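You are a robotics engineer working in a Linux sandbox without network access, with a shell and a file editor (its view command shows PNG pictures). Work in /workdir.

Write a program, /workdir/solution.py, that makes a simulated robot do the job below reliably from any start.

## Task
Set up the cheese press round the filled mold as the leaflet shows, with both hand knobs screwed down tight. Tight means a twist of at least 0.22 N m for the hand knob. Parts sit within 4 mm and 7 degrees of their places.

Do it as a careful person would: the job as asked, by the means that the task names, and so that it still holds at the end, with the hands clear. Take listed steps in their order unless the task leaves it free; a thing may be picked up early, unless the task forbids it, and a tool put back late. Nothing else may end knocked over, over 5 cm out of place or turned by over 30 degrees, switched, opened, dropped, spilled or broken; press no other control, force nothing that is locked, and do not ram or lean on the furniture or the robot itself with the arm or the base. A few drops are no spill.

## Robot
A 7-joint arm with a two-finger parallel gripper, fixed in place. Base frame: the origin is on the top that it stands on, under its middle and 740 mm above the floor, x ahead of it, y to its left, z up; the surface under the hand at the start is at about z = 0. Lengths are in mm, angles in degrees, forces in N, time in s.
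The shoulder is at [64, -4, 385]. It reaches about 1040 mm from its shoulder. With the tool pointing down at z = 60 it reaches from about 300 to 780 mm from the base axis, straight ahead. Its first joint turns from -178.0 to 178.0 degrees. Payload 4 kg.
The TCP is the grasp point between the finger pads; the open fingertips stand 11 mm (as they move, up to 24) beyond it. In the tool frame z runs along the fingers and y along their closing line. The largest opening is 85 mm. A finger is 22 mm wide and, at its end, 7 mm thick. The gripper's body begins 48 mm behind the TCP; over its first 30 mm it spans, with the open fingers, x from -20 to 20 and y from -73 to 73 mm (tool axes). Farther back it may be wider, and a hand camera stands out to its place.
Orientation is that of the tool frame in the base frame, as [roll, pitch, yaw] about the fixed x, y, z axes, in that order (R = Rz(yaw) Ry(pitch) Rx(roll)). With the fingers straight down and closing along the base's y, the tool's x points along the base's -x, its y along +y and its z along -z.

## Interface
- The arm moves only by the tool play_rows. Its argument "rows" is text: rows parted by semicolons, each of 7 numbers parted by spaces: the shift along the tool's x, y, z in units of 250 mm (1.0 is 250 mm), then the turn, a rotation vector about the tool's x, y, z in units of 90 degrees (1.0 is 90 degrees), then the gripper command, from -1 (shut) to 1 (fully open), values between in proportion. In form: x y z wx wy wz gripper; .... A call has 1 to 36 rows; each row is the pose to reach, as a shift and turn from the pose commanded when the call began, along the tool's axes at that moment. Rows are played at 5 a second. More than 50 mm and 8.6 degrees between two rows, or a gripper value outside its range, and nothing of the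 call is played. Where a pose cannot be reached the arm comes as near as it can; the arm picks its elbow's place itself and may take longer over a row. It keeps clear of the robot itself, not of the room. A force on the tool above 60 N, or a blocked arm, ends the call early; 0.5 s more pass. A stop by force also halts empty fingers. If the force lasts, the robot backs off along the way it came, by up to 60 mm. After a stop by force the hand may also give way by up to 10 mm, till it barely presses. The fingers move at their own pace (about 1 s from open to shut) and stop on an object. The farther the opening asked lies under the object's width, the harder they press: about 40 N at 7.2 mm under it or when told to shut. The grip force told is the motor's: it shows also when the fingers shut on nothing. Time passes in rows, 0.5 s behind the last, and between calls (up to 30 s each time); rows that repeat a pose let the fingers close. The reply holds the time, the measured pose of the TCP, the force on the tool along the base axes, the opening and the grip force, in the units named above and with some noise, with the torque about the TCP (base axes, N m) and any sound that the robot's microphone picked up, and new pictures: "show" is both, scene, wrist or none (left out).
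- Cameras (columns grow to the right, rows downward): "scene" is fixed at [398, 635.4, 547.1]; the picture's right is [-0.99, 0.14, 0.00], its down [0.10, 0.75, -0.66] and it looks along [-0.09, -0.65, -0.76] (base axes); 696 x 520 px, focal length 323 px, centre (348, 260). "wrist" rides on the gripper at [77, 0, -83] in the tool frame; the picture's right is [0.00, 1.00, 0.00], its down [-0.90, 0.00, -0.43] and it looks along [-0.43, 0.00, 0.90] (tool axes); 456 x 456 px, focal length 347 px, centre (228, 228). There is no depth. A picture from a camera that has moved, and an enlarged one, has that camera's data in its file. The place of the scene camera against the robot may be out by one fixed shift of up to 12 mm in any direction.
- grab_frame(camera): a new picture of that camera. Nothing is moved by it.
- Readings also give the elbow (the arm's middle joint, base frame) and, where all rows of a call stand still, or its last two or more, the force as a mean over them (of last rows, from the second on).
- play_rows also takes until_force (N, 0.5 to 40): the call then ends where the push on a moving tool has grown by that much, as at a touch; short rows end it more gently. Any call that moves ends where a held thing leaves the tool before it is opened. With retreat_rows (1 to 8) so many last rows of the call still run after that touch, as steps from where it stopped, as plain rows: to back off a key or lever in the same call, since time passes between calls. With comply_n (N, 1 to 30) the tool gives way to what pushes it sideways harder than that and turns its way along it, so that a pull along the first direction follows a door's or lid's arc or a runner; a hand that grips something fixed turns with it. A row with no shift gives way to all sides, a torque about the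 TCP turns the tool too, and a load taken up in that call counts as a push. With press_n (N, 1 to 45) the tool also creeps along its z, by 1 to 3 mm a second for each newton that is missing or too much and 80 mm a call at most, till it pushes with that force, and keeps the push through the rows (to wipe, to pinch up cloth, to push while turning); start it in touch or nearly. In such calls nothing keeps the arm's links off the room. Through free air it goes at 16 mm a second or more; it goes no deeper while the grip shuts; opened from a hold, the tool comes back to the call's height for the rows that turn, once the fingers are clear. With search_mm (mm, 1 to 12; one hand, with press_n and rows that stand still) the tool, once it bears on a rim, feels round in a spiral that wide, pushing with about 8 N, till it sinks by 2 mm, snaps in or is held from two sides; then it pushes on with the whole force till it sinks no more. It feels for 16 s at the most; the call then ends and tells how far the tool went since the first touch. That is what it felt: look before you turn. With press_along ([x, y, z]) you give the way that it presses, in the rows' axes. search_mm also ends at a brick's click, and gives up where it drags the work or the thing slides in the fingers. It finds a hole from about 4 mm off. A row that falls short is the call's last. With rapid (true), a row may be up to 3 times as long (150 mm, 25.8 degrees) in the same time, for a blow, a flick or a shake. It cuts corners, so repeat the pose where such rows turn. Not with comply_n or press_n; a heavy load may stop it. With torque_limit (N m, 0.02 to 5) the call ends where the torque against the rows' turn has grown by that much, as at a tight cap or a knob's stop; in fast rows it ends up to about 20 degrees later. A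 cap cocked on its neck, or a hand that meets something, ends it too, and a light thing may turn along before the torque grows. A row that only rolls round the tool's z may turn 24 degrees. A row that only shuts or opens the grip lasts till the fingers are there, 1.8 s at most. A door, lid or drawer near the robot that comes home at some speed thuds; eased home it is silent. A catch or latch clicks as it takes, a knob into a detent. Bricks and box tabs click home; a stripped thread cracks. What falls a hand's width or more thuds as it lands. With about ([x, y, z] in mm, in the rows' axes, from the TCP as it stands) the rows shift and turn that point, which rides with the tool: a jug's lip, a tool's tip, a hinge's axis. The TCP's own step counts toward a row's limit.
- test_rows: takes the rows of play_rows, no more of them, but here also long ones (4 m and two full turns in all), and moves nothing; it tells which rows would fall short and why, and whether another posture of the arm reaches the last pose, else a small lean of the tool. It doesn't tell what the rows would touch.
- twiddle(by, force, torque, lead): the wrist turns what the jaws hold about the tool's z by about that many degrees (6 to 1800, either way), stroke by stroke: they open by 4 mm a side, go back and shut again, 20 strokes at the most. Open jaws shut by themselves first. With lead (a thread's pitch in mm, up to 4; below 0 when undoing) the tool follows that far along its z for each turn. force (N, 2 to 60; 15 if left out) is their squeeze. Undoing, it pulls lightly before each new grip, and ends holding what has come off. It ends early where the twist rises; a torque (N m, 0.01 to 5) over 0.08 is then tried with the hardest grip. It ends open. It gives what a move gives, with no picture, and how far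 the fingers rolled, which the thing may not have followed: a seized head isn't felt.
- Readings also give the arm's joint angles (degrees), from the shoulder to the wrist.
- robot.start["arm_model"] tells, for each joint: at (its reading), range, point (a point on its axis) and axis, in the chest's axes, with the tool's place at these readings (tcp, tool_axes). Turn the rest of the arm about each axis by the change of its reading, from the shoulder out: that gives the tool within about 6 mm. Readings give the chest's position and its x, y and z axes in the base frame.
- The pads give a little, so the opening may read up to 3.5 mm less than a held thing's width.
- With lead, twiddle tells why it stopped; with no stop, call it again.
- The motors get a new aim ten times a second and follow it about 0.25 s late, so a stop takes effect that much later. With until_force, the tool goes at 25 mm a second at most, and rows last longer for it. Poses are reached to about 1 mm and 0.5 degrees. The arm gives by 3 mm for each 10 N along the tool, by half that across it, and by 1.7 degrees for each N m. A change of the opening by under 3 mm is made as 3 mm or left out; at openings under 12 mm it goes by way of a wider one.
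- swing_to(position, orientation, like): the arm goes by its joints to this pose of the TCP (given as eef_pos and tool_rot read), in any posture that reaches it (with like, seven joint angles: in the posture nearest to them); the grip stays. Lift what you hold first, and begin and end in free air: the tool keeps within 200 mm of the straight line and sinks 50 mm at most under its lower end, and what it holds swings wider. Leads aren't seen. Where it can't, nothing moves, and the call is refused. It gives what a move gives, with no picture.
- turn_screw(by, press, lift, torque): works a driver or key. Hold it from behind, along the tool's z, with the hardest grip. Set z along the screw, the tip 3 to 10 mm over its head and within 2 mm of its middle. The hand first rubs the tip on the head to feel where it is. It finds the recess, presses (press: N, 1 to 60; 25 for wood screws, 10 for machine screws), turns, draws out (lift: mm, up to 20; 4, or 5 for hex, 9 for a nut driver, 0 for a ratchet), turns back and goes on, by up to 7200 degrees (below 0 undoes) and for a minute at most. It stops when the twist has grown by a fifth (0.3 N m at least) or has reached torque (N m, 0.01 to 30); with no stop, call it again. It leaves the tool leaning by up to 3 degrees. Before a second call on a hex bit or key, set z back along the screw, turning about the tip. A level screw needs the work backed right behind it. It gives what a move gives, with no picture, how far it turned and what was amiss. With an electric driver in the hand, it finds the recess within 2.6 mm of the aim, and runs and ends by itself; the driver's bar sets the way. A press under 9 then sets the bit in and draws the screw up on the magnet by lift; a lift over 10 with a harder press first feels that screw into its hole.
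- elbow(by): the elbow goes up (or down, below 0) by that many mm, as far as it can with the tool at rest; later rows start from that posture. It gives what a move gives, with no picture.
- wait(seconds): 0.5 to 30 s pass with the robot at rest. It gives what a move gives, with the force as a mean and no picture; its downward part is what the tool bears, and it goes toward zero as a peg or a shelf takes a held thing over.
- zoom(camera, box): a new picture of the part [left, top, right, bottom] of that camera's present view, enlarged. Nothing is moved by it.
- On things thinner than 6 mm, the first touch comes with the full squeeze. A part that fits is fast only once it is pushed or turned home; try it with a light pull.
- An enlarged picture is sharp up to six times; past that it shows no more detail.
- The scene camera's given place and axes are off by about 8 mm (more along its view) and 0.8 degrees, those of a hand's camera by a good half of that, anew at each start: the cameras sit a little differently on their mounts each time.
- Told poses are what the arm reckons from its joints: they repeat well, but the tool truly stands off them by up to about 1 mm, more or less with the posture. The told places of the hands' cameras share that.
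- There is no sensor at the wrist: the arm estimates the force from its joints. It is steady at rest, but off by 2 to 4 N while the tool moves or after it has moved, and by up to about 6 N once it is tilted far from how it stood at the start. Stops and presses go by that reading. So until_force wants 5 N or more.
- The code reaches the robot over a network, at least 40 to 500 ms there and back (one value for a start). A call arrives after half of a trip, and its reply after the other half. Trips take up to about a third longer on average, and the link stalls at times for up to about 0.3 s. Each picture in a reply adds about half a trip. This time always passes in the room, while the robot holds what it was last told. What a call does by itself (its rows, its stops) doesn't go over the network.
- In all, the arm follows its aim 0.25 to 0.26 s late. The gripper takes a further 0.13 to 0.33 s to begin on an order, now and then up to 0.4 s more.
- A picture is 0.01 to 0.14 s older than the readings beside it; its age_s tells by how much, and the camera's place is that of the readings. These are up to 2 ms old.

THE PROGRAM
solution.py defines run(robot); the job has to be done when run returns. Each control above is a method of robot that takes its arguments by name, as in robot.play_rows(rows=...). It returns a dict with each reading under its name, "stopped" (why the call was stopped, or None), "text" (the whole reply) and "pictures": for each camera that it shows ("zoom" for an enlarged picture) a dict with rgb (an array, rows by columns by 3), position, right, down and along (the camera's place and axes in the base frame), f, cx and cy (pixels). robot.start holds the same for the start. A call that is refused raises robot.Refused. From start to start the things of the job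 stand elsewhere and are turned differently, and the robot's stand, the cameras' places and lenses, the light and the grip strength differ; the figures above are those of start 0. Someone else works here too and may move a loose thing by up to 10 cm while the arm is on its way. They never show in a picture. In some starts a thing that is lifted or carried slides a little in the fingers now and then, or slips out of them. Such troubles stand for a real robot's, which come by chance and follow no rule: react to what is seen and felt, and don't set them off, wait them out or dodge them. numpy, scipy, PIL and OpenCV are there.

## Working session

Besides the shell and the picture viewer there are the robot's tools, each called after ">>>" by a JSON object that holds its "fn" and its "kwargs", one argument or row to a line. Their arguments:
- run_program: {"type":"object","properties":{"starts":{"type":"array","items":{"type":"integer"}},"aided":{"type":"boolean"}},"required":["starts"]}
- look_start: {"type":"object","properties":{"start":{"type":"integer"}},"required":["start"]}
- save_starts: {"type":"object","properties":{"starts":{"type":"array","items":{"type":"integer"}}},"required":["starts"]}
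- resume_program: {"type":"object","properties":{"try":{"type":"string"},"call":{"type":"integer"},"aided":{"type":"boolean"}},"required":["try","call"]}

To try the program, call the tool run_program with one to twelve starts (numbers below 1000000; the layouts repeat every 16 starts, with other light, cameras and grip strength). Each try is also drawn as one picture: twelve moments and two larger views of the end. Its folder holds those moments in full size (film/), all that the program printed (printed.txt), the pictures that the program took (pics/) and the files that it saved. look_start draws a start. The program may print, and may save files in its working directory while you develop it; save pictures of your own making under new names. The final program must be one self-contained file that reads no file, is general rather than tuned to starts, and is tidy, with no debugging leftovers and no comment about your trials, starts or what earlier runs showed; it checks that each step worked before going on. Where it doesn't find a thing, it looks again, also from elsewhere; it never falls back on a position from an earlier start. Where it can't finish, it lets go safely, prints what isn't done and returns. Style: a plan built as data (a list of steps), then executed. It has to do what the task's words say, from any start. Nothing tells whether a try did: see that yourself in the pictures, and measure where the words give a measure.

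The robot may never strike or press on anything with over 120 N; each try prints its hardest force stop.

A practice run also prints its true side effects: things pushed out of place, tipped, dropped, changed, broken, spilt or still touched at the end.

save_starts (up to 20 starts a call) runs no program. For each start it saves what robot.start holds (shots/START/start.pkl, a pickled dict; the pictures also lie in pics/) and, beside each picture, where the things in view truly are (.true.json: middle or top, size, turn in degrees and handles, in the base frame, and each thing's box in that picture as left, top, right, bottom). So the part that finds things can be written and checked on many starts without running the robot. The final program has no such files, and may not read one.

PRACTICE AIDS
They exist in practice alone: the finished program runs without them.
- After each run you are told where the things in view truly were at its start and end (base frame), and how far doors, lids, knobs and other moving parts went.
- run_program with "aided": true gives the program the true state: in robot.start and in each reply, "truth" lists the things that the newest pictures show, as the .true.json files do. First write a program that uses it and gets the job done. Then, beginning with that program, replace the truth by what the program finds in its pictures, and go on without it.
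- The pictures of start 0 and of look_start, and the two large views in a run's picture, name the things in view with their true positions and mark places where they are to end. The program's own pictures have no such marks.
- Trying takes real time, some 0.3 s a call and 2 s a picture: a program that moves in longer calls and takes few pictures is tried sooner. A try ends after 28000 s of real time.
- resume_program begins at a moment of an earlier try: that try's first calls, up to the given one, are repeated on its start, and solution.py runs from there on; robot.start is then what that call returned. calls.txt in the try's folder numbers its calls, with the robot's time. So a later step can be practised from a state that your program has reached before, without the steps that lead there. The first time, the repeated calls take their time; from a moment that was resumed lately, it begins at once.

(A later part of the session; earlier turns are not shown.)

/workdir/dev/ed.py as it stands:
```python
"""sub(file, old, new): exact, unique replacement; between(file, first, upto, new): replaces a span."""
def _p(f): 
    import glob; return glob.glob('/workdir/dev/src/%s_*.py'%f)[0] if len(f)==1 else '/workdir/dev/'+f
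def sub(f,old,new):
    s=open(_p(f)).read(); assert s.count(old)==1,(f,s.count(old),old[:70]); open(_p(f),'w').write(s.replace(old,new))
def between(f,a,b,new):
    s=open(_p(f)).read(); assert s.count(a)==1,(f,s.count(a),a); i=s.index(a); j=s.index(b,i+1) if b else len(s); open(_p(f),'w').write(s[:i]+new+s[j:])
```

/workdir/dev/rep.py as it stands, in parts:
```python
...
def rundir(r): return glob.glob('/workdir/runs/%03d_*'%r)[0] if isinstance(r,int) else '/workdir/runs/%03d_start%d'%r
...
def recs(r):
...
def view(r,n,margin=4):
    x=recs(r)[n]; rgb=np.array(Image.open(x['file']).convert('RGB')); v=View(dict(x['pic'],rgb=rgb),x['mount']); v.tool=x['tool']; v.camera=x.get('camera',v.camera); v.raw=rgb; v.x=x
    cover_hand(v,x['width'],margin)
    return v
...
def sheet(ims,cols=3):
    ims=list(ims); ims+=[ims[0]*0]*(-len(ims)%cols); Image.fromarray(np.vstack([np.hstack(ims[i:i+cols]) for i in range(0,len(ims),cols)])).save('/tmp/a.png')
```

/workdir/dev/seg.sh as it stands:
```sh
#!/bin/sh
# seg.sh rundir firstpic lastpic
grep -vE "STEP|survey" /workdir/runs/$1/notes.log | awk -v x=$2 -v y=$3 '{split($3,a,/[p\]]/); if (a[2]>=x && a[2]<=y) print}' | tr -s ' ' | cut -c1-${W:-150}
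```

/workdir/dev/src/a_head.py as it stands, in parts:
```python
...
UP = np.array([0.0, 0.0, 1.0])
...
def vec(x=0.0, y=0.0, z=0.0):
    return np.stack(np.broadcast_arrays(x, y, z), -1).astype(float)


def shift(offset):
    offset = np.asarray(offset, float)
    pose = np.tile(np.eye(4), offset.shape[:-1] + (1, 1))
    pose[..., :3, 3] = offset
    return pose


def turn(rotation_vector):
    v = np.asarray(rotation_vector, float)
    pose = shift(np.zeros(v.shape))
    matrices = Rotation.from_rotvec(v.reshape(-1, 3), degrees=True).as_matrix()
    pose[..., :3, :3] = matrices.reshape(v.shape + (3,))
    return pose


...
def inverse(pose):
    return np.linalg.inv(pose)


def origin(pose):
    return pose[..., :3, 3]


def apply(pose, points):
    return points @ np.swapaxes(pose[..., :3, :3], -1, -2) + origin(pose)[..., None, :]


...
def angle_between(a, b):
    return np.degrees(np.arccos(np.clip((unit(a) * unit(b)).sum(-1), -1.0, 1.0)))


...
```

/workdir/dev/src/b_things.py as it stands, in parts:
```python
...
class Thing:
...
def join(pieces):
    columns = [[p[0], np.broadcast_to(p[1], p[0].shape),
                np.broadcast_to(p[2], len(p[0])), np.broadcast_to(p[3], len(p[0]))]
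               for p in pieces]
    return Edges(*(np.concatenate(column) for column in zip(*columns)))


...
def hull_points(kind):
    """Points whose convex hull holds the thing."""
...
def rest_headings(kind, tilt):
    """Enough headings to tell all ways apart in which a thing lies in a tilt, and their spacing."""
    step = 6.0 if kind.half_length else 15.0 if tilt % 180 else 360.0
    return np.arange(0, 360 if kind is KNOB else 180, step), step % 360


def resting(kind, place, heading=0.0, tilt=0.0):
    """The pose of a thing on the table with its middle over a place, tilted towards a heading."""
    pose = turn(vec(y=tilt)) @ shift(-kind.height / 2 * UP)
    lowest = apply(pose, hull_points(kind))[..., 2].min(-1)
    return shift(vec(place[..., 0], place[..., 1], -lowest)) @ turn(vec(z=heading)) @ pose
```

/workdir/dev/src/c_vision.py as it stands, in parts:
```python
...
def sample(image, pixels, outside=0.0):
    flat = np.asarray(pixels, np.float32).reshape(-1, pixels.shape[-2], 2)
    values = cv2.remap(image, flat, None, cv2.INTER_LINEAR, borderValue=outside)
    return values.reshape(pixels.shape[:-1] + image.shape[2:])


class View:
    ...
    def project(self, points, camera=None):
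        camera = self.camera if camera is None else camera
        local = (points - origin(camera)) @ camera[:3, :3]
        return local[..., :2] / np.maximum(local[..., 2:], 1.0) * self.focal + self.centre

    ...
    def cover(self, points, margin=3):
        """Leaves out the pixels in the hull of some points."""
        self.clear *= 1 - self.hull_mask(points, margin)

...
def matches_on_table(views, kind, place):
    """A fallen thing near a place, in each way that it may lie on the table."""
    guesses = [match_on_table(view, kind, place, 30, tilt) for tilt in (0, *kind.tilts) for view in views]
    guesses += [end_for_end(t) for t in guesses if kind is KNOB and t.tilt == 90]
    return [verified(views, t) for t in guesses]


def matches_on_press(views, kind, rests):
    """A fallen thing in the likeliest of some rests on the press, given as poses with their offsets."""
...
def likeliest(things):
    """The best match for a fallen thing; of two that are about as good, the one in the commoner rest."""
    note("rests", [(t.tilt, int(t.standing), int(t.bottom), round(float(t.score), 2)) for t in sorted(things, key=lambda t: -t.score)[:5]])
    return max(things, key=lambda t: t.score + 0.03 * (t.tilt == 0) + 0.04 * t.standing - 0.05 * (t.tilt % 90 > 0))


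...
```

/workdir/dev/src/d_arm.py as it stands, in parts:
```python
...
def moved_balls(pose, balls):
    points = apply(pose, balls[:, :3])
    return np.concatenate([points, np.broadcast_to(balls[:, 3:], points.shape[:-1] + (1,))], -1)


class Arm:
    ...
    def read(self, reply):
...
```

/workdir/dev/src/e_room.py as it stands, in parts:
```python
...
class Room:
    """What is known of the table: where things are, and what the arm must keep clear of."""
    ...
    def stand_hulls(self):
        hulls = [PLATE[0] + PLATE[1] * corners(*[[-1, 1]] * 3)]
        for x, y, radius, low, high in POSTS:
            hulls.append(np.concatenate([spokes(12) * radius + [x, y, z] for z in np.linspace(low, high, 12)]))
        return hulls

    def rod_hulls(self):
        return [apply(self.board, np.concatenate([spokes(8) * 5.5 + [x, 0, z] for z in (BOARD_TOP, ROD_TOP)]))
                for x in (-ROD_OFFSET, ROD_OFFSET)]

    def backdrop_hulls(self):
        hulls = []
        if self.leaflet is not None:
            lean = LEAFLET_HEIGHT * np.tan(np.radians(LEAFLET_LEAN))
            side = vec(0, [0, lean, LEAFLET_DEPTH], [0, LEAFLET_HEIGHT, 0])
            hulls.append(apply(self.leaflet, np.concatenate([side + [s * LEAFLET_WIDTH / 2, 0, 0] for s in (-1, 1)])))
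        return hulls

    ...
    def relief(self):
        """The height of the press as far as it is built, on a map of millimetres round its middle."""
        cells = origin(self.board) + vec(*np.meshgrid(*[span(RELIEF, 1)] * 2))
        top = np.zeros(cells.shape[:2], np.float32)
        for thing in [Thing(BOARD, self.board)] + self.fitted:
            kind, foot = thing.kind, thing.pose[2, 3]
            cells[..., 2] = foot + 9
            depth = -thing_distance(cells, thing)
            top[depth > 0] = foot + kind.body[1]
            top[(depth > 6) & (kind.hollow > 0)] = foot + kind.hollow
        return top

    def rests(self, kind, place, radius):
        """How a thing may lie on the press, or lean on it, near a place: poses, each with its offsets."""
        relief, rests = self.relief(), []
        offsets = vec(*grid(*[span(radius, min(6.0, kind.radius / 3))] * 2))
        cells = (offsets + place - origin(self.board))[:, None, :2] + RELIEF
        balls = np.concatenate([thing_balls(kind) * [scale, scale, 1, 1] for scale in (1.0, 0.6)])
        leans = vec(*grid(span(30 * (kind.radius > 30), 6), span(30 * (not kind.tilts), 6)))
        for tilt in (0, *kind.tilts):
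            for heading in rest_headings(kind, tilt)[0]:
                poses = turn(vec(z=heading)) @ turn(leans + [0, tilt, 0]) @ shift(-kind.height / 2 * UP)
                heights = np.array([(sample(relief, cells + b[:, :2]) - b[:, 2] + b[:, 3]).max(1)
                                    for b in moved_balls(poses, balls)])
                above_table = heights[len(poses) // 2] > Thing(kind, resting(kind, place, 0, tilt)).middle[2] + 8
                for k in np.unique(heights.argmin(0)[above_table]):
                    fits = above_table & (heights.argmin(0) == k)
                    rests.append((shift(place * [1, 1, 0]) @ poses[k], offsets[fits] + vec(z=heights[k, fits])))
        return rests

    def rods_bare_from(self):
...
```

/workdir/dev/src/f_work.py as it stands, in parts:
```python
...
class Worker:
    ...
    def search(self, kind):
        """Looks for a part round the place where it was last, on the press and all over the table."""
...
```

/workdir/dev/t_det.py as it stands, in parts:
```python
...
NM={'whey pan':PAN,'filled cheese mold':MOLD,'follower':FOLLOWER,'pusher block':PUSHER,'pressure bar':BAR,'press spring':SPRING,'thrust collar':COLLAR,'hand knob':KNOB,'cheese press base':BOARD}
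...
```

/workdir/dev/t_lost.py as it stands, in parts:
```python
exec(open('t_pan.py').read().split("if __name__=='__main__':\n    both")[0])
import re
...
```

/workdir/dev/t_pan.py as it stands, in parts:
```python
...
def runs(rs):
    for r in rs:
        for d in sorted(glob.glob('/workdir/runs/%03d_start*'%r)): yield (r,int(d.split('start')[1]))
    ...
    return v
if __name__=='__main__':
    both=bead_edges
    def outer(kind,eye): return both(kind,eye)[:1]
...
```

>>> {"fn": "run_program", "kwargs": {
  "starts": [76,52,48,49,51,53,54,55,58,61],
  "aided": true
}}

```text
start 76: the program ran to its end; ended at 369 s after 245 calls; force stops 0; side effects: none; picture: runs/020_start76/film.png
truly, at the start (base frame, mm): whey pan middle [55.0, 340.0, 10.0], turned -78.0 degrees; filled cheese mold middle [315.0, 444.0, 39.0], turned -34.0 degrees; follower middle [508.0, 83.0, 19.0], turned 106.0 degrees; pusher block middle [393.0, -8.0, 23.0], turned -149.0 degrees; pressure bar middle [681.0, -95.0, 9.0], turned 153.0 degrees; press spring middle [666.0, 47.0, 17.0], turned 68.0 degrees; thrust collar middle [502.0, -49.0, 6.0], turned -120.0 degrees; press spring middle [581.0, 181.0, 17.0], turned 42.0 degrees; thrust collar middle [347.0, -169.0, 6.0], turned 130.0 degrees; hand knob middle [-43.0, 456.0, 12.0], turned 77.0 degrees; hand knob middle [160.0, 528.0, 12.0], turned 139.0 degrees; cheese press leaflet middle [741.0, 217.0, 133.0], turned -45.0 degrees; cheese press base middle [305.0, 204.0, 108.0], turned -45.0 degrees
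truly, at the end (base frame, mm): whey pan middle [305.0, 205.0, 43.0], turned 126.0 degrees; filled cheese mold middle [305.0, 204.0, 76.0], turned -133.0 degrees; follower middle [237.0, 71.0, 21.0], turned 35.0 degrees; pusher block middle [393.0, -8.0, 23.0], turned -149.0 degrees; pressure bar middle [681.0, -95.0, 9.0], turned 153.0 degrees; press spring middle [666.0, 47.0, 17.0], turned 68.0 degrees; thrust collar middle [502.0, -49.0, 6.0], turned -120.0 degrees; press spring middle [581.0, 181.0, 17.0], turned 42.0 degrees; thrust collar middle [347.0, -169.0, 6.0], turned 130.0 degrees; hand knob middle [-43.0, 456.0, 12.0], turned 77.0 degrees; hand knob middle [160.0, 528.0, 12.0], turned 139.0 degrees; cheese press base middle [305.0, 204.0, 108.0], turned -45.0 degrees
Not done: follower on the curd; pusher block on the follower; pressure bar over both rods; spring on the first rod; spring on the second rod; thrust collar on the first rod; thrust collar on the second rod; hand knob screwed onto the first rod; hand knob screwed onto the second rod; both hand knobs tight.

start 52: the program ran to its end; ended at 975 s after 494 calls; force stops 0; side effects: none; picture: runs/020_start52/film.png
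truly, at the start (base frame, mm): whey pan middle [370.0, 146.0, 10.0], turned 123.0 degrees; filled cheese mold middle [631.0, 149.0, 39.0], turned -176.0 degrees; follower middle [428.0, -191.0, 19.0], turned -95.0 degrees; pusher block middle [563.0, -247.0, 23.0], turned 54.0 degrees; pressure bar middle [775.0, -227.0, 9.0], turned -135.0 degrees; press spring middle [893.0, -271.0, 17.0], turned -103.0 degrees; thrust collar middle [511.0, -291.0, 6.0], turned -38.0 degrees; press spring middle [720.0, -86.0, 17.0], turned 91.0 degrees; thrust collar middle [648.0, -127.0, 6.0], turned 163.0 degrees; hand knob middle [311.0, 272.0, 12.0], turned 97.0 degrees; hand knob middle [151.0, 273.0, 12.0], turned 98.0 degrees; cheese press base middle [518.0, -8.0, 108.0], turned -45.0 degrees
truly, at the end (base frame, mm): whey pan middle [518.0, -7.0, 43.0], turned 12.0 degrees; filled cheese mold middle [517.0, -7.0, 76.0], turned 131.0 degrees; follower middle [519.0, -8.0, 106.0], turned 44.0 degrees; pusher block middle [519.0, -8.0, 122.0], turned -14.0 degrees; pressure bar middle [518.0, -9.0, 154.0], turned 135.0 degrees; press spring middle [581.0, -70.0, 180.0], turned -88.0 degrees; thrust collar middle [454.0, 56.0, 203.0], turned 5.0 degrees; press spring middle [455.0, 54.0, 180.0], turned 119.0 degrees; thrust collar middle [581.0, -72.0, 202.0], turned 88.0 degrees; hand knob middle [802.0, 247.0, 20.0], turned -129.0 degrees; hand knob middle [454.0, 55.0, 220.0], turned 49.0 degrees; cheese press leaflet middle [975.0, -21.0, 133.0], turned -52.0 degrees; cheese press base middle [518.0, -8.0, 108.0], turned -45.0 degrees
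Not done: hand knob screwed onto the second rod; both hand knobs tight.

start 48: the program ran to its end; ended at 564 s after 312 calls; force stops 0; side effects: none; picture: runs/020_start48/film.png
truly, at the start (base frame, mm): whey pan middle [131.0, 309.0, 10.0], turned 7.0 degrees; filled cheese mold middle [-65.0, 380.0, 39.0], turned -105.0 degrees; follower middle [464.0, 148.0, 19.0], turned 159.0 degrees; pusher block middle [691.0, 122.0, 23.0], turned -43.0 degrees; pressure bar middle [712.0, 418.0, 9.0], turned -166.0 degrees; press spring middle [569.0, 490.0, 17.0], turned 154.0 degrees; thrust collar middle [435.0, 481.0, 6.0], turned -13.0 degrees; press spring middle [548.0, 62.0, 17.0], turned -52.0 degrees; thrust collar middle [627.0, 211.0, 6.0], turned -150.0 degrees; hand knob middle [193.0, 568.0, 12.0], turned -84.0 degrees; hand knob middle [282.0, 541.0, 12.0], turned 30.0 degrees; cheese press base middle [372.0, 360.0, 108.0], turned 0.0 degrees
truly, at the end (base frame, mm): whey pan middle [373.0, 361.0, 43.0], turned 1.0 degrees; filled cheese mold middle [373.0, 361.0, 76.0], turned 146.0 degrees; follower middle [373.0, 362.0, 106.0], turned -178.0 degrees; pusher block middle [373.0, 363.0, 122.0], turned -2.0 degrees; pressure bar middle [372.0, 360.0, 156.0], turned -180.0 degrees; press spring middle [280.0, 360.0, 175.0], turned 168.0 degrees; thrust collar middle [435.0, 481.0, 6.0], turned -13.0 degrees; press spring middle [477.0, 316.0, 42.0], turned 89.0 degrees; thrust collar middle [627.0, 211.0, 6.0], turned -150.0 degrees; hand knob middle [193.0, 568.0, 12.0], turned -84.0 degrees; hand knob middle [282.0, 541.0, 12.0], turned 30.0 degrees; cheese press base middle [372.0, 360.0, 108.0], turned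 0.0 degrees; cheese press leaflet middle [644.0, 680.0, 133.0], turned -2.0 degrees
Not done: spring on the second rod; thrust collar on the first rod; thrust collar on the second rod; hand knob screwed onto the first rod; hand knob screwed onto the second rod; both hand knobs tight.

start 49: the program ran to its end; ended at 201 s after 144 calls; force stops 0; side effects: none; picture: runs/020_start49/film.png
truly, at the start (base frame, mm): whey pan middle [169.0, 586.0, 10.0], turned -99.0 degrees; filled cheese mold middle [538.0, 499.0, 39.0], turned 25.0 degrees; follower middle [138.0, 293.0, 19.0], turned -116.0 degrees; pusher block middle [298.0, 47.0, 23.0], turned -134.0 degrees; pressure bar middle [475.0, 172.0, 9.0], turned 76.0 degrees; press spring middle [208.0, 483.0, 17.0], turned -178.0 degrees; thrust collar middle [411.0, -72.0, 6.0], turned -4.0 degrees; press spring middle [504.0, 312.0, 17.0], turned 142.0 degrees; thrust collar middle [353.0, 172.0, 6.0], turned 82.0 degrees; hand knob middle [388.0, 621.0, 12.0], turned -1.0 degrees; hand knob middle [304.0, 740.0, 12.0], turned -78.0 degrees
truly, at the end (base frame, mm): whey pan middle [419.0, 207.0, 20.0], turned -146.0 degrees; filled cheese mold middle [538.0, 499.0, 39.0], turned 25.0 degrees; follower middle [138.0, 293.0, 19.0], turned -116.0 degrees; pusher block middle [298.0, 47.0, 23.0], turned -134.0 degrees; pressure bar middle [479.0, 170.0, 9.0], turned 75.0 degrees; press spring middle [208.0, 483.0, 17.0], turned -178.0 degrees; press spring middle [504.0, 312.0, 17.0], turned 142.0 degrees; thrust collar middle [352.0, 171.0, 6.0], turned 82.0 degrees; hand knob middle [388.0, 621.0, 12.0], turned -1.0 degrees; hand knob middle [304.0, 740.0, 12.0], turned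 -78.0 degrees; cheese press leaflet middle [686.0, 104.0, 133.0], turned -87.0 degrees; cheese press base middle [360.0, 428.0, 108.0], turned -90.0 degrees
Not done: whey pan between the pins; filled mold in the pan; follower on the curd; pusher block on the follower; pressure bar over both rods; spring on the first rod; spring on the second rod; thrust collar on the first rod; thrust collar on the second rod; hand knob screwed onto the first rod; hand knob screwed onto the second rod; both hand knobs tight.

start 51: the program ran to its end; ended at 1945 s after 966 calls; force stops 0; side effects: none; picture: runs/020_start51/film.png
truly, at the start (base frame, mm): whey pan middle [229.0, 255.0, 10.0], turned -103.0 degrees; filled cheese mold middle [490.0, 306.0, 39.0], turned 81.0 degrees; follower middle [103.0, -254.0, 19.0], turned -109.0 degrees; pusher block middle [295.0, -182.0, 23.0], turned 127.0 degrees; pressure bar middle [422.0, -319.0, 9.0], turned 65.0 degrees; press spring middle [492.0, -61.0, 17.0], turned -133.0 degrees; thrust collar middle [219.0, -232.0, 6.0], turned 130.0 degrees; press spring middle [554.0, -165.0, 17.0], turned 99.0 degrees; thrust collar middle [276.0, -275.0, 6.0], turned -34.0 degrees; hand knob middle [353.0, 304.0, 12.0], turned -120.0 degrees; hand knob middle [296.0, 417.0, 12.0], turned 84.0 degrees; cheese press leaflet middle [690.0, -289.0, 133.0], turned -89.0 degrees
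truly, at the end (base frame, mm): whey pan middle [587.0, 751.0, 10.0], turned -134.0 degrees; filled cheese mold middle [490.0, 306.0, 39.0], turned 81.0 degrees; follower middle [103.0, -254.0, 19.0], turned -109.0 degrees; pusher block middle [295.0, -182.0, 23.0], turned 127.0 degrees; pressure bar middle [422.0, -319.0, 9.0], turned 65.0 degrees; press spring middle [492.0, -61.0, 17.0], turned -133.0 degrees; thrust collar middle [219.0, -232.0, 6.0], turned 130.0 degrees; press spring middle [554.0, -165.0, 17.0], turned 99.0 degrees; thrust collar middle [276.0, -275.0, 6.0], turned -34.0 degrees; hand knob middle [353.0, 304.0, 12.0], turned -120.0 degrees; hand knob middle [296.0, 417.0, 12.0], turned 84.0 degrees
Not done: whey pan between the pins; filled mold in the pan; follower on the curd; pusher block on the follower; pressure bar over both rods; spring on the first rod; spring on the second rod; thrust collar on the first rod; thrust collar on the second rod; hand knob screwed onto the first rod; hand knob screwed onto the second rod; both hand knobs tight.

start 53: the program ran to its end; ended at 790 s after 501 calls; force stops 0; side effects: none; picture: runs/020_start53/film.png
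truly, at the start (base frame, mm): whey pan middle [214.0, 275.0, 10.0], turned -61.0 degrees; filled cheese mold middle [583.0, 56.0, 39.0], turned 25.0 degrees; follower middle [167.0, -230.0, 19.0], turned 151.0 degrees; pusher block middle [331.0, -197.0, 23.0], turned 64.0 degrees; pressure bar middle [470.0, -304.0, 9.0], turned -91.0 degrees; press spring middle [401.0, -177.0, 17.0], turned -105.0 degrees; thrust collar middle [396.0, -281.0, 6.0], turned 156.0 degrees; press spring middle [329.0, -270.0, 17.0], turned -121.0 degrees; thrust collar middle [529.0, -87.0, 6.0], turned 42.0 degrees; hand knob middle [351.0, 434.0, 12.0], turned 168.0 degrees; hand knob middle [440.0, 407.0, 12.0], turned -150.0 degrees; cheese press base middle [360.0, 28.0, 108.0], turned -90.0 degrees
truly, at the end (base frame, mm): whey pan middle [359.0, 27.0, 43.0], turned -31.0 degrees; filled cheese mold middle [434.0, -138.0, 57.0], turned -118.0 degrees; follower middle [167.0, -230.0, 19.0], turned 151.0 degrees; pusher block middle [331.0, -197.0, 23.0], turned 64.0 degrees; pressure bar middle [470.0, -304.0, 9.0], turned -91.0 degrees; press spring middle [382.0, -205.0, 9.0], turned -34.0 degrees; thrust collar middle [396.0, -281.0, 6.0], turned 156.0 degrees; press spring middle [329.0, -270.0, 17.0], turned -121.0 degrees; thrust collar middle [529.0, -87.0, 6.0], turned 42.0 degrees; hand knob middle [351.0, 434.0, 12.0], turned 168.0 degrees; hand knob middle [440.0, 407.0, 12.0], turned -150.0 degrees; cheese press base middle [360.0, 28.0, 108.0], turned -90.0 degrees; cheese press leaflet middle [684.0, -272.0, 133.0], turned -90.0 degrees
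Not done: filled mold in the pan; follower on the curd; pusher block on the follower; pressure bar over both rods; spring on the first rod; spring on the second rod; thrust collar on the first rod; thrust collar on the second rod; hand knob screwed onto the first rod; hand knob screwed onto the second rod; both hand knobs tight.

start 54: the program ran to its end; ended at 1403 s after 622 calls; force stops 0; side effects: none; picture: runs/020_start54/film.png
truly, at the start (base frame, mm): whey pan middle [332.0, 558.0, 10.0], turned -105.0 degrees; filled cheese mold middle [444.0, 731.0, 39.0], turned -115.0 degrees; follower middle [304.0, 124.0, 19.0], turned 101.0 degrees; pusher block middle [216.0, -28.0, 23.0], turned -16.0 degrees; pressure bar middle [395.0, 6.0, 9.0], turned -164.0 degrees; press spring middle [409.0, 142.0, 17.0], turned 45.0 degrees; thrust collar middle [233.0, 339.0, 6.0], turned -36.0 degrees; press spring middle [463.0, 109.0, 17.0], turned -13.0 degrees; thrust collar middle [314.0, -133.0, 6.0], turned -98.0 degrees; hand knob middle [495.0, 461.0, 12.0], turned 85.0 degrees; hand knob middle [297.0, 695.0, 12.0], turned -135.0 degrees; cheese press base middle [360.0, 328.0, 108.0], turned -90.0 degrees
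truly, at the end (base frame, mm): whey pan middle [361.0, 330.0, 43.0], turned -151.0 degrees; filled cheese mold middle [361.0, 330.0, 75.0], turned -69.0 degrees; follower middle [362.0, 330.0, 105.0], turned 117.0 degrees; pusher block middle [362.0, 330.0, 121.0], turned 45.0 degrees; pressure bar middle [360.0, 329.0, 153.0], turned -91.0 degrees; press spring middle [359.0, 238.0, 179.0], turned 16.0 degrees; press spring middle [361.0, 418.0, 180.0], turned 27.0 degrees; thrust collar middle [358.0, 238.0, 201.0], turned -31.0 degrees; hand knob middle [361.0, 419.0, 219.0], turned 146.0 degrees; hand knob middle [359.0, 239.0, 218.0], turned 80.0 degrees; cheese press base middle [360.0, 329.0, 108.0], turned -90.0 degrees
The cheese press is set up and both hand knobs are tight.

start 55: the program ran to its end; ended at 799 s after 689 calls; force stops 0; side effects: none; picture: runs/020_start55/film.png
truly, at the start (base frame, mm): whey pan middle [127.0, 385.0, 10.0], turned -143.0 degrees; filled cheese mold middle [338.0, 446.0, 39.0], turned -137.0 degrees; follower middle [368.0, -225.0, 19.0], turned 175.0 degrees; pusher block middle [714.0, -204.0, 23.0], turned -123.0 degrees; pressure bar middle [684.0, -20.0, 9.0], turned 177.0 degrees; press spring middle [563.0, 231.0, 17.0], turned -145.0 degrees; thrust collar middle [567.0, -95.0, 6.0], turned -136.0 degrees; press spring middle [561.0, 26.0, 17.0], turned -62.0 degrees; thrust collar middle [780.0, -125.0, 6.0], turned -78.0 degrees; hand knob middle [346.0, 295.0, 12.0], turned -130.0 degrees; hand knob middle [459.0, 305.0, 12.0], turned -151.0 degrees; cheese press base middle [412.0, 98.0, 108.0], turned -45.0 degrees; cheese press leaflet middle [853.0, 114.0, 133.0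], turned -45.0 degrees
truly, at the end (base frame, mm): whey pan middle [317.0, 140.0, 94.0], turned 88.0 degrees; filled cheese mold middle [338.0, 446.0, 39.0], turned -137.0 degrees; follower middle [368.0, -225.0, 19.0], turned 175.0 degrees; pressure bar middle [684.0, -20.0, 9.0], turned 177.0 degrees; press spring middle [563.0, 231.0, 17.0], turned -145.0 degrees; thrust collar middle [567.0, -95.0, 6.0], turned -136.0 degrees; press spring middle [561.0, 26.0, 17.0], turned -62.0 degrees; thrust collar middle [780.0, -125.0, 6.0], turned -78.0 degrees; hand knob middle [346.0, 295.0, 12.0], turned -130.0 degrees; hand knob middle [459.0, 305.0, 12.0], turned -151.0 degrees; cheese press base middle [412.0, 98.0, 108.0], turned -45.0 degrees
Not done: whey pan between the pins; filled mold in the pan; follower on the curd; pusher block on the follower; pressure bar over both rods; spring on the first rod; spring on the second rod; thrust collar on the first rod; thrust collar on the second rod; hand knob screwed onto the first rod; hand knob screwed onto the second rod; both hand knobs tight.

start 58: the program ran to its end; ended at 1624 s after 620 calls; force stops 0; side effects: none; picture: runs/020_start58/film.png
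truly, at the start (base frame, mm): whey pan middle [172.0, -306.0, 10.0], turned 14.0 degrees; filled cheese mold middle [576.0, -181.0, 39.0], turned 167.0 degrees; follower middle [197.0, -473.0, 19.0], turned -13.0 degrees; pusher block middle [167.0, -661.0, 23.0], turned 10.0 degrees; pressure bar middle [407.0, -607.0, 9.0], turned -53.0 degrees; press spring middle [420.0, -421.0, 17.0], turned 133.0 degrees; thrust collar middle [310.0, -429.0, 6.0], turned -91.0 degrees; press spring middle [431.0, -463.0, 17.0], turned -158.0 degrees; thrust collar middle [290.0, -513.0, 6.0], turned -60.0 degrees; hand knob middle [311.0, -53.0, 12.0], turned 19.0 degrees; hand knob middle [315.0, 181.0, 12.0], turned 47.0 degrees; cheese press base middle [360.0, -222.0, 108.0], turned -90.0 degrees
truly, at the end (base frame, mm): whey pan middle [359.0, -222.0, 43.0], turned -32.0 degrees; filled cheese mold middle [361.0, -222.0, 75.0], turned 66.0 degrees; follower middle [362.0, -222.0, 105.0], turned -137.0 degrees; pusher block middle [362.0, -222.0, 121.0], turned 102.0 degrees; pressure bar middle [360.0, -222.0, 153.0], turned -90.0 degrees; press spring middle [361.0, -313.0, 179.0], turned 98.0 degrees; thrust collar middle [359.0, -312.0, 202.0], turned -96.0 degrees; press spring middle [360.0, -131.0, 179.0], turned -139.0 degrees; thrust collar middle [361.0, -131.0, 202.0], turned -20.0 degrees; hand knob middle [360.0, -312.0, 219.0], turned 34.0 degrees; hand knob middle [360.0, -132.0, 219.0], turned -145.0 degrees; cheese press base middle [360.0, -222.0, 108.0], turned -90.0 degrees
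The cheese press is set up and both hand knobs are tight.

start 61: the program ran to its end; ended at 1330 s after 1073 calls; force stops 0; side effects: none; picture: runs/020_start61/film.png
truly, at the start (base frame, mm): whey pan middle [504.0, 423.0, 10.0], turned -149.0 degrees; filled cheese mold middle [735.0, 126.0, 39.0], turned -60.0 degrees; follower middle [305.0, 167.0, 19.0], turned -130.0 degrees; pusher block middle [168.0, -32.0, 23.0], turned 128.0 degrees; pressure bar middle [383.0, -135.0, 9.0], turned 61.0 degrees; press spring middle [168.0, 201.0, 17.0], turned -167.0 degrees; thrust collar middle [303.0, -52.0, 6.0], turned 179.0 degrees; press spring middle [598.0, 40.0, 17.0], turned -168.0 degrees; thrust collar middle [532.0, -42.0, 6.0], turned -130.0 degrees; hand knob middle [912.0, 445.0, 12.0], turned -135.0 degrees; hand knob middle [699.0, 334.0, 12.0], turned -5.0 degrees; cheese press leaflet middle [563.0, -267.0, 133.0], turned -135.0 degrees; cheese press base middle [557.0, 189.0, 108.0], turned -135.0 degrees
truly, at the end (base frame, mm): whey pan middle [558.0, 189.0, 43.0], turned -133.0 degrees; filled cheese mold middle [557.0, 190.0, 76.0], turned -30.0 degrees; follower middle [558.0, 190.0, 106.0], turned -172.0 degrees; pusher block middle [246.0, -447.0, 13.0], turned -34.0 degrees; pressure bar middle [383.0, -135.0, 9.0], turned 61.0 degrees; press spring middle [168.0, 201.0, 17.0], turned -167.0 degrees; thrust collar middle [303.0, -52.0, 6.0], turned 179.0 degrees; press spring middle [598.0, 40.0, 17.0], turned -168.0 degrees; thrust collar middle [532.0, -42.0, 6.0], turned -130.0 degrees; hand knob middle [912.0, 445.0, 12.0], turned -135.0 degrees; hand knob middle [699.0, 334.0, 12.0], turned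 -5.0 degrees
Not done: pusher block on the follower; pressure bar over both rods; spring on the first rod; spring on the second rod; thrust collar on the first rod; thrust collar on the second rod; hand knob screwed onto the first rod; hand knob screwed onto the second rod; both hand knobs tight.
```

```bash
cd /workdir/runs && cat > ../dev/t_drop.py <<'E'
"""For each loss in the given runs: the true rest afterwards (board frame) and what followed."""
import sys,glob,re,pickle,numpy as np
INV={'whey pan':'whey pan','filled mold':'filled cheese mold','follower':'follower','pusher block':'pusher block','pressure bar':'pressure bar','spring':'press spring','thrust collar':'thrust collar','hand knob':'hand knob'}
for d in sorted(glob.glob('/workdir/runs/%03d_*'%int(sys.argv[1]))):
    L=open(d+'/notes.log').read().split('\n'); R={x['n']:x for x in pickle.load(open(d+'/rec.pkl','rb'))}; print('==',d[-11:])
    for i,l in enumerate(L):
        m=re.match(r'\[\d+ c\d+ p(\d+)\] LOST (.*) \[(.*)\]',l)
        if not m: continue
        n=int(m.group(1)); name=INV[m.group(2)]; B=np.linalg.inv(R[max(k for k in R if k<=n)]['board']); p=np.array(m.group(3).split(),float)
        before=[t['centre'] for k in R if k<=n for t in R[k]['truth'] or [] if t['name']==name]
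        after=[t for k in sorted(R) if n<k<n+14 for t in R[k]['truth'] or [] if t['name']==name and all(np.linalg.norm(np.subtract(t['centre'],b))>4 for b in before)]
        ev=[]
        for e in L[i+1:]:
            if 'STEP' in e or 'LOST' in e: break
            s=re.search(r'SETBACK (.*)',e)
            if s: ev.append(s.group(1).replace('the '+m.group(2),'').strip()[:22])
            s=re.search(r'gripped \D* ([\d.]+) (\w+)',e)
            if s: ev.append('G'+s.group(2)[0])
        out=[]
        for e in ev:
            if out and out[-1][0]==e: out[-1][1]+=1
            else: out.append([e,1])
        print(' p%d'%n,m.group(2),'from z%.0f'%p[2],'->',after and ((B@[*after[0]['centre'],1])[:3].round().astype(int).tolist(),after[0]['tilt']),' | '.join(e+('x%d'%c if c>1 else '') for e,c in out))
E
python3 ../dev/t_drop.py 20
```

```text
== 020_start48
 p17 whey pan from z70 -> ([-146, 99, 33], 23) GT
 p27 filled mold from z149 -> ([-243, 42, 39], 0) GT
 p49 spring from z170 -> ([105, -44, 42], 90) GT
== 020_start49
 p11 whey pan from z241 -> ([221, 59, 19], 171) is not between the finx7 | found no grip on | is not between the fin
== 020_start51
 p11 whey pan from z240 -> ([-721, 236, 9], 0) no whey pan was foundx9
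== 020_start52
 p18 follower from z140 -> ([118, 198, 19], 0) GT
 p25 pusher block from z130 -> ([0, 1, 179], 180) GT
 p52 thrust collar from z140 -> ([72, -70, 39], 0) GT
 p69 thrust collar from z141 -> ([-59, 64, 39], 0) GF | GT
 p84 hand knob from z229 -> ([20, 381, 20], 93) GT
== 020_start53
 p14 filled mold from z239 -> ([167, 73, 57], 25) no filled mold was fou | is not where it wasx8
== 020_start54
 p11 whey pan from z241 -> ([69, -144, 26], 16) GT
 p43 spring from z131 -> ([-94, 58, 49], 0) GT
 p60 spring from z160 -> ([-31, -129, 14], 117) GF | GT
 p74 thrust collar from z191 -> ([-84, -54, 38], 180) GT
 p92 thrust collar from z191 -> ([26, 35, 120], 180) GF | GT
 p113 hand knob from z161 -> ([63, 135, 19], 93) GFx2 | GT
== 020_start55
 p15 whey pan from z241 -> ([-96, -37, 93], 67) is not where it wasx2 | found no way therex2 | is not where it wasx2 | found no way therex2 | is not where it wasx3
== 020_start58
 p11 whey pan from z80 -> ([-12, 110, 32], 23) GT
 p22 filled mold from z241 -> ([-188, 47, 38], 0) GT
 p31 follower from z241 -> ([-103, 174, 18], 0) GT
 p38 pusher block from z120 -> ([-99, -58, 55], 0) GT
 p48 pressure bar from z120 -> ([50, 103, 35], 20) GT
 p57 spring from z122 -> ([64, -72, 49], 0) GT
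 p78 thrust collar from z151 -> ([38, 160, 5], 180) GT
 p93 hand knob from z81 -> ([122, 148, 11], 180) GFx2 | GT
 p113 hand knob from z141 -> ([35, -148, 11], 180) GFx2 | GT
== 020_start61
 p21 follower from z140 -> ([10, -131, 34], 23) is not where it wasx2 | GT
 p35 pusher block from z60 -> ([670, 229, 13], 139) is not where it was | no pusher block was fo | is not where it was | found no way therex2 | no pusher block was fo | the way was cut short | is not where it wasx2 | found no way therex2 | no pusher block was fo | is not where it was | no pusher block was fo
== 020_start76
 p11 whey pan from z69 -> ([-10, 33, 50], 6) GT
 p26 follower from z140 -> ([45, -142, 21], 144) is not where it wasx9
```

```bash
cd /workdir/runs && sh ../dev/seg.sh 020_start53 15 22 | grep -v elbow | head -8;  grep -E "rests|SETB" 020_start53/notes.log | tail -5 | cut -c1-170; echo; grep -E "rests|SETB" 020_start48/notes.log | tail -8 | cut -c1-170; echo;  grep -E "rests|SETB" 020_start52/notes.log | tail -6 | cut -c1-170; echo; sh ../dev/seg.sh 020_start61 22 30 | grep -E "rests|SETB"; ls 020_start53/v*.jpg | tail -3; ls 020_start48/v*.jpg | tail -1; ls 020_start52/v*.jpg | tail -1
```

```text
[96 c59 p16] rests [(0, 0, -4, 0.29), (0, 0, 0, 0.26), (0, 0, 51, 0.19), (0, 0, 46, 0.16), (0, 0, 30, 0.1)]
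[101 c62 p17] rests [(0, 0, 0, 0.48), (0, 0, 4, 0.45), (0, 0, 33, 0.44), (0, 0, -2, 0.27), (0, 0, 39, 0.19)]
[770 c489 p154] rests [(0, 0, -4, 0.28), (0, 0, -2, 0.26), (0, 0, 46, 0.18), (0, 0, 53, 0.18), (0, 0, 30, 0.14)]
[775 c492 p155] rests [(0, 0, 34, 0.57), (0, 0, 0, 0.49), (0, 0, 5, 0.43), (0, 0, -2, 0.31), (0, 0, 40, 0.24)]
[775 c492 p155] rests [(0, 0, 34, 0.57), (0, 0, 0, 0.49), (0, 0, 5, 0.43), (0, 0, -2, 0.31), (0, 0, 40, 0.24)]
[784 c498 p157] rests [(0, 0, 30, 0.27), (0, 0, 32, 0.26), (0, 0, 31, 0.23), (0, 0, 31, 0.22), (0, 0, 31, 0.22)]
[784 c498 p157] SETBACK the filled mold is not where it was

[532 c289 p71] rests [(90, 0, 27, 0.61), (90, 0, 27, 0.6), (90, 0, 30, 0.56), (90, 0, 30, 0.44), (0, 0, 31, 0.44)]
[532 c289 p71] SETBACK found no way there
[541 c296 p73] rests [(90, 0, 29, 0.54), (90, 0, 29, 0.54), (0, 0, 30, 0.43), (90, 0, 26, 0.39), (90, 0, 26, 0.39)]
[541 c296 p73] SETBACK found no way there
[550 c303 p75] rests [(90, 0, 25, 0.64), (90, 0, 26, 0.63), (90, 0, 27, 0.57), (90, 0, 30, 0.51), (0, 0, 29, 0.4)]
[550 c303 p75] SETBACK found no way there
[558 c310 p77] rests [(90, 0, 26, 0.62), (90, 0, 27, 0.6), (90, 0, 30, 0.5), (90, 0, 30, 0.43), (0, 0, 31, 0.42)]
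[558 c310 p77] SETBACK found no way there

[952 c478 p109] rests [(90, 0, 0, 0.82), (90, 0, 0, 0.82), (90, 0, 0, 0.53), (90, 0, 0, 0.53), (39, 0, 0, 0.45)]
[952 c478 p109] SETBACK found no way there
[960 c485 p111] rests [(90, 0, 0, 0.81), (90, 0, 0, 0.81), (90, 0, 0, 0.53), (90, 0, 0, 0.53), (180, 0, 0, 0.46)]
[960 c485 p111] SETBACK found no way there
[969 c492 p113] rests [(90, 0, 0, 0.8), (90, 0, 0, 0.8), (90, 0, 0, 0.53), (90, 0, 0, 0.53), (180, 0, 0, 0.47)]
[969 c492 p113] SETBACK found no way there

[147 c92 p24] rests [(0, 1, 0, 0.4), (0, 0, 0, 0.39), (0, 0, 0, 0.39), (0, 1, 0, 0.38), (0, 0, 27, 0.18)]
[147 c92 p24] SETBACK the follower is not where it was
[162 c99 p26] rests [(0, 0, 0, 0.4), (0, 0, 0, 0.4), (0, 1, 0, 0.39), (0, 0, 0, 0.38), (0, 0, 0, 0.38)]
[162 c99 p26] SETBACK the follower is not where it was
[178 c109 p29] rests [(0, 1, 0, 0.42), (0, 0, 0, 0.4), (0, 0, 0, 0.4), (0, 1, 0, 0.39), (0, 0, -1, 0.18)]
020_start53/v155.jpg
020_start53/v156.jpg
020_start53/v157.jpg
020_start48/v077.jpg
020_start52/v113.jpg
```

```bash
cd /workdir/dev && cat > t_v.py <<'E'
exec(open('t_pan.py').read().split("if __name__=='__main__':\n    both")[0])
ims=[]
for a in sys.argv[1:]:
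    r,s,n=map(int,a.split(',')); v=view((r,s),n); im=v.raw.copy(); g=max(1,min(3.,150/np.percentile(im,90).clip(1))); im=np.uint8(np.clip(im*g,0,255)); cv2.putText(im,a,(8,24),0,.7,(255,255,255),2); ims.append(im)
sheet(ims,4)
E
python3 t_v.py 20,53,17 20,53,156 20,48,76 20,48,77 20,52,112 20,61,23 20,61,24 20,76,28
```

```text
(no output)
```

View /tmp/a.png

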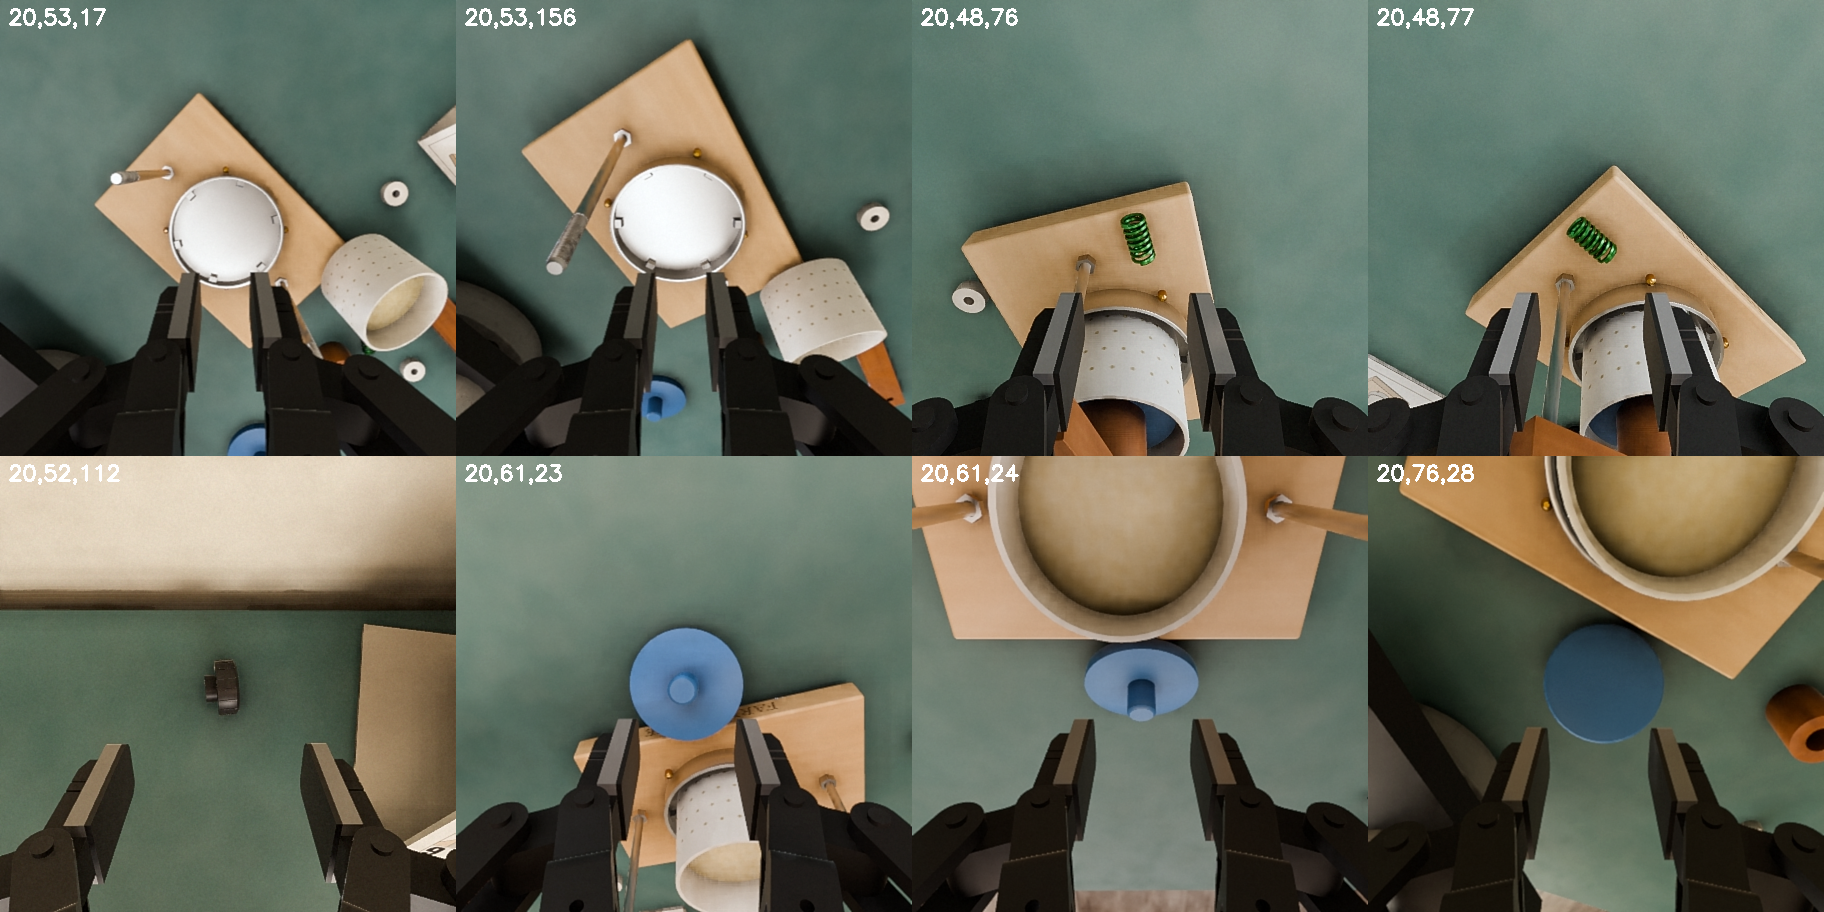

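```bash
cd /workdir/dev && python3 - <<'E'
from ed import *
sub('e','''            top[(depth > 6) & (kind.hollow > 0)] = foot + kind.hollow
        return top
''','''            top[(depth > 3) & (kind.hollow > 0)] = foot + kind.hollow
        return cv2.dilate(top, np.ones((9, 9), np.uint8))
''')
between('e','''        for tilt in (0, *kind.tilts):
            for heading in rest_headings''','''        return rests''','''        for tilt in (0, *kind.tilts):
            poses = turn(leans) @ resting(kind, vec(), 0.0, tilt)
            middles = apply(poses, vec(z=[kind.height / 2]))[..., 2]
            for heading in rest_headings(kind, tilt)[0]:
                turned = turn(vec(z=heading)) @ poses
                lifts = np.array([(sample(relief, cells + b[:, :2]) - b[:, 2] + b[:, 3]).max(1)
                                  for b in moved_balls(turned, balls)])
                lowest = np.where(lifts[len(leans) // 2] > 8, (lifts + middles).argmin(0), -1)
                rests += [(shift(place * [1, 1, 0]) @ turned[k], offsets[lowest == k] + vec(z=lifts[k, lowest == k]))
                          for k in np.unique(lowest[lowest >= 0])]
''')
E
cat > t_pr.py <<'E'
exec(open('t_pan.py').read().split("if __name__=='__main__':\n    both")[0])
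import re,time
from multiprocessing import Pool
INV={v.name:k for k,v in NM.items()}
def note(*a): pass
def pview(r,n,kind):
    v=view(r,n); room=Room(); room.board=v.x['board']; room.leaflet=v.x['leaflet']; room.fitted=[Thing(KINDS[k],p) for k,p in v.x['fitted']]
    for h in room.stand_hulls()+room.rod_hulls()+room.backdrop_hulls()+[apply(t.pose,hull_points(kind)) for t in room.fitted if t.kind is kind]: v.cover(h)
    return v,room
def job(a):
    r,ns,kind=a; V=[pview(r,n,kind) for n in ns]; room=V[0][1]; V=[v[0] for v in V]; t0=time.time()
    if len(ns)==1: F=matches_on_press(V,kind,room.rests(kind,origin(room.board),180.))
    else:
        c=[Thing(KINDS[k],p).middle for k,p in V[0].x['loose'] if k==kind.name]; c=min(c,key=lambda p:np.linalg.norm(V[0].project(p[None])[0]-V[0].centre))
        F=matches_on_table(V,kind,c)+matches_on_press(V,kind,room.rests(kind,c,36.))
    f=likeliest(F); T=[t for v in V for t in v.x['truth'] if t['name']==INV[kind.name]]
    if not T: return '%s %s %s none true; %.2f'%(r,ns,kind.name[-6:],f.score)
    t=min(T,key=lambda t:np.linalg.norm(f.middle-t['centre'])); loc=apply(inverse(room.board),np.array([t['centre']]))[0]
    if abs(loc[0])>190 or abs(loc[1])>160 or loc[2]>150 or (loc[2]<kind.height/2+2 and len(ns)==2): return '%s %s %s off press; %.2f'%(r,ns,kind.name[-6:],f.score) if len(ns)==1 and f.score>.45 and np.linalg.norm(f.middle-t['centre'])>20 else None
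    return '%s %s %s true %s t%d got err %s t%.0f score %.2f %.0fs'%(r,ns,kind.name[-6:],loc.round(),t['tilt'],(f.middle-t['centre']).round(1),angle_between(f.pose[:3,2],UP),f.score,time.time()-t0)
if __name__=='__main__':
    J=[]
    for r in runs([int(a) for a in sys.argv[1:]]):
        L=open(rundir(r)+'/notes.log').read().split('\n'); R=recs(r); kind=None; c=0; last=None
        for l in L:
            m=re.search(r'LOST (.*) \[',l)
            if m: kind=KINDS[m.group(1)]; c=0
            if 'STEP' in l: kind=None
            m=re.match(r'\[\d+ c\d+ p(\d+)\] rests',l)
            if m and kind and c<3 and m.group(1)!=last:
                n=int(m.group(1)); c+=1; last=m.group(1); J.append((r,[n-1,n] if 'examine' in R[n]['by'] else [n],kind.name))
    def job2(a): return job((a[0],a[1],KINDS[a[2]]))
    for o in Pool(2).map(job2,J):
        if o: print(o)
E
OMP_NUM_THREADS=1 python3 t_pr.py 20
```

```text
(20, 48) [19, 20] ey pan true [-146.   99.   33.] t23 got err [-0.9 -0.4  1.1] t25 score 0.81 0s
(20, 48) [51] spring true [105. -44.  42.] t90 got err [3.5 1.8 5.4] t6 score 0.63 1s
(20, 52) [27, 28]  block none true; 0.76
(20, 52) [54] collar true [ 72. -70.  39.] t0 got err [-0.7  0.2 -3.1] t6 score 0.73 0s
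(20, 52) [71] collar true [-59.  64.  39.] t0 got err [ 3.8 -6.3 18.9] t4 score 0.57 0s
(20, 52) [72, 73] collar true [-59.  64.  39.] t0 got err [-0.3  0.3 -1.8] t1 score 0.72 1s
(20, 53) [16] d mold true [167.  73.  57.] t25 got err [ 1.4  0.8 -0.3] t25 score 0.86 1s
(20, 53) [17] d mold true [167.  73.  57.] t25 got err [ 0.9  0.6 -0.1] t25 score 0.82 1s
(20, 53) [27] d mold true [167.  73.  57.] t25 got err [ 1.2  0.8 -0.3] t25 score 0.82 1s
(20, 54) [13, 14] ey pan true [  69. -144.   26.] t16 got err [ 1.8 -1.1  1.9] t18 score 0.82 0s
(20, 54) [45] spring true [-94.  58.  49.] t0 got err [-0.4 -0.5 -2.1] t7 score 0.70 1s
(20, 54) [76] collar true [-84. -54.  38.] t180 got err [  25.3 -121.3   89.8] t98 score 0.47 1s
(20, 54) [77] collar true [-84. -54.  38.] t180 got err [ 114.9 -123.8   27.5] t90 score 0.35 1s
(20, 54) [94] collar true [ 26.  35. 120.] t180 got err [ 0.9 -0.6  1.4] t3 score 0.76 0s
(20, 54) [95, 96] collar true [ 26.  35. 120.] t180 got err [ 0.9 -1.2  0.3] t0 score 0.62 1s
(20, 54) [115, 116] d knob true [ 63. 135.  19.] t93 got err [ 0.9 -0.9  0.6] t90 score 0.81 2s
(20, 55) [17] ey pan true [-96. -37.  93.] t67 got err [ -0.5  57.1 -57.8] t25 score 0.26 1s
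(20, 55) [18] ey pan true [-96. -37.  93.] t67 got err [ -3.3  61.5 -57.6] t25 score 0.23 1s
(20, 55) [28] ey pan true [-96. -37.  93.] t67 got err [ -3.1  61.  -57.4] t25 score 0.22 1s
(20, 58) [13] ey pan true [-12. 110.  32.] t23 got err [0.7 0.8 0.4] t24 score 0.73 1s
(20, 58) [14, 15] ey pan true [-12. 110.  32.] t23 got err [0.1 0.7 3.1] t25 score 0.70 0s
(20, 58) [41, 42]  block true [-99. -58.  55.] t0 got err [-0.4  0.1  0.8] t0 score 0.58 1s
(20, 58) [50, 51] re bar true [ 50. 103.  35.] t20 got err [-0.1  1.   0.3] t19 score 0.76 1s
(20, 58) [59] spring true [ 64. -72.  49.] t0 got err [-3.1  1.1 -1.7] t3 score 0.78 1s
(20, 61) [23, 24] llower true [  10. -131.   34.] t23 got err [ 0.6 -0.2  0.4] t23 score 0.87 1s
(20, 61) [25, 26] llower true [  10. -131.   34.] t23 got err [ 0.8 -0.4  0.4] t23 score 0.87 1s
(20, 61) [28, 29] llower true [  10. -131.   34.] t23 got err [ 0.7 -0.4  0.3] t23 score 0.87 1s
(20, 76) [13] ey pan true [-10.  33.  50.] t6 got err [ -2.2   1.4 -10.8] t2 score 0.62 1s
(20, 76) [14, 15] ey pan true [-10.  33.  50.] t6 got err [-4.4  3.3 -9.4] t6 score 0.45 0s
(20, 76) [28, 29] llower true [  45. -142.   21.] t144 got err [ 0.2 15.5 13.6] t24 score 0.24 1s
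(20, 76) [31] llower true [  45. -142.   21.] t144 got err [ 3.  10.   9.1] t16 score 0.30 1s
(20, 76) [32] llower true [  45. -142.   21.] t144 got err [ 1.4 10.6  8.9] t14 score 0.27 1s
```

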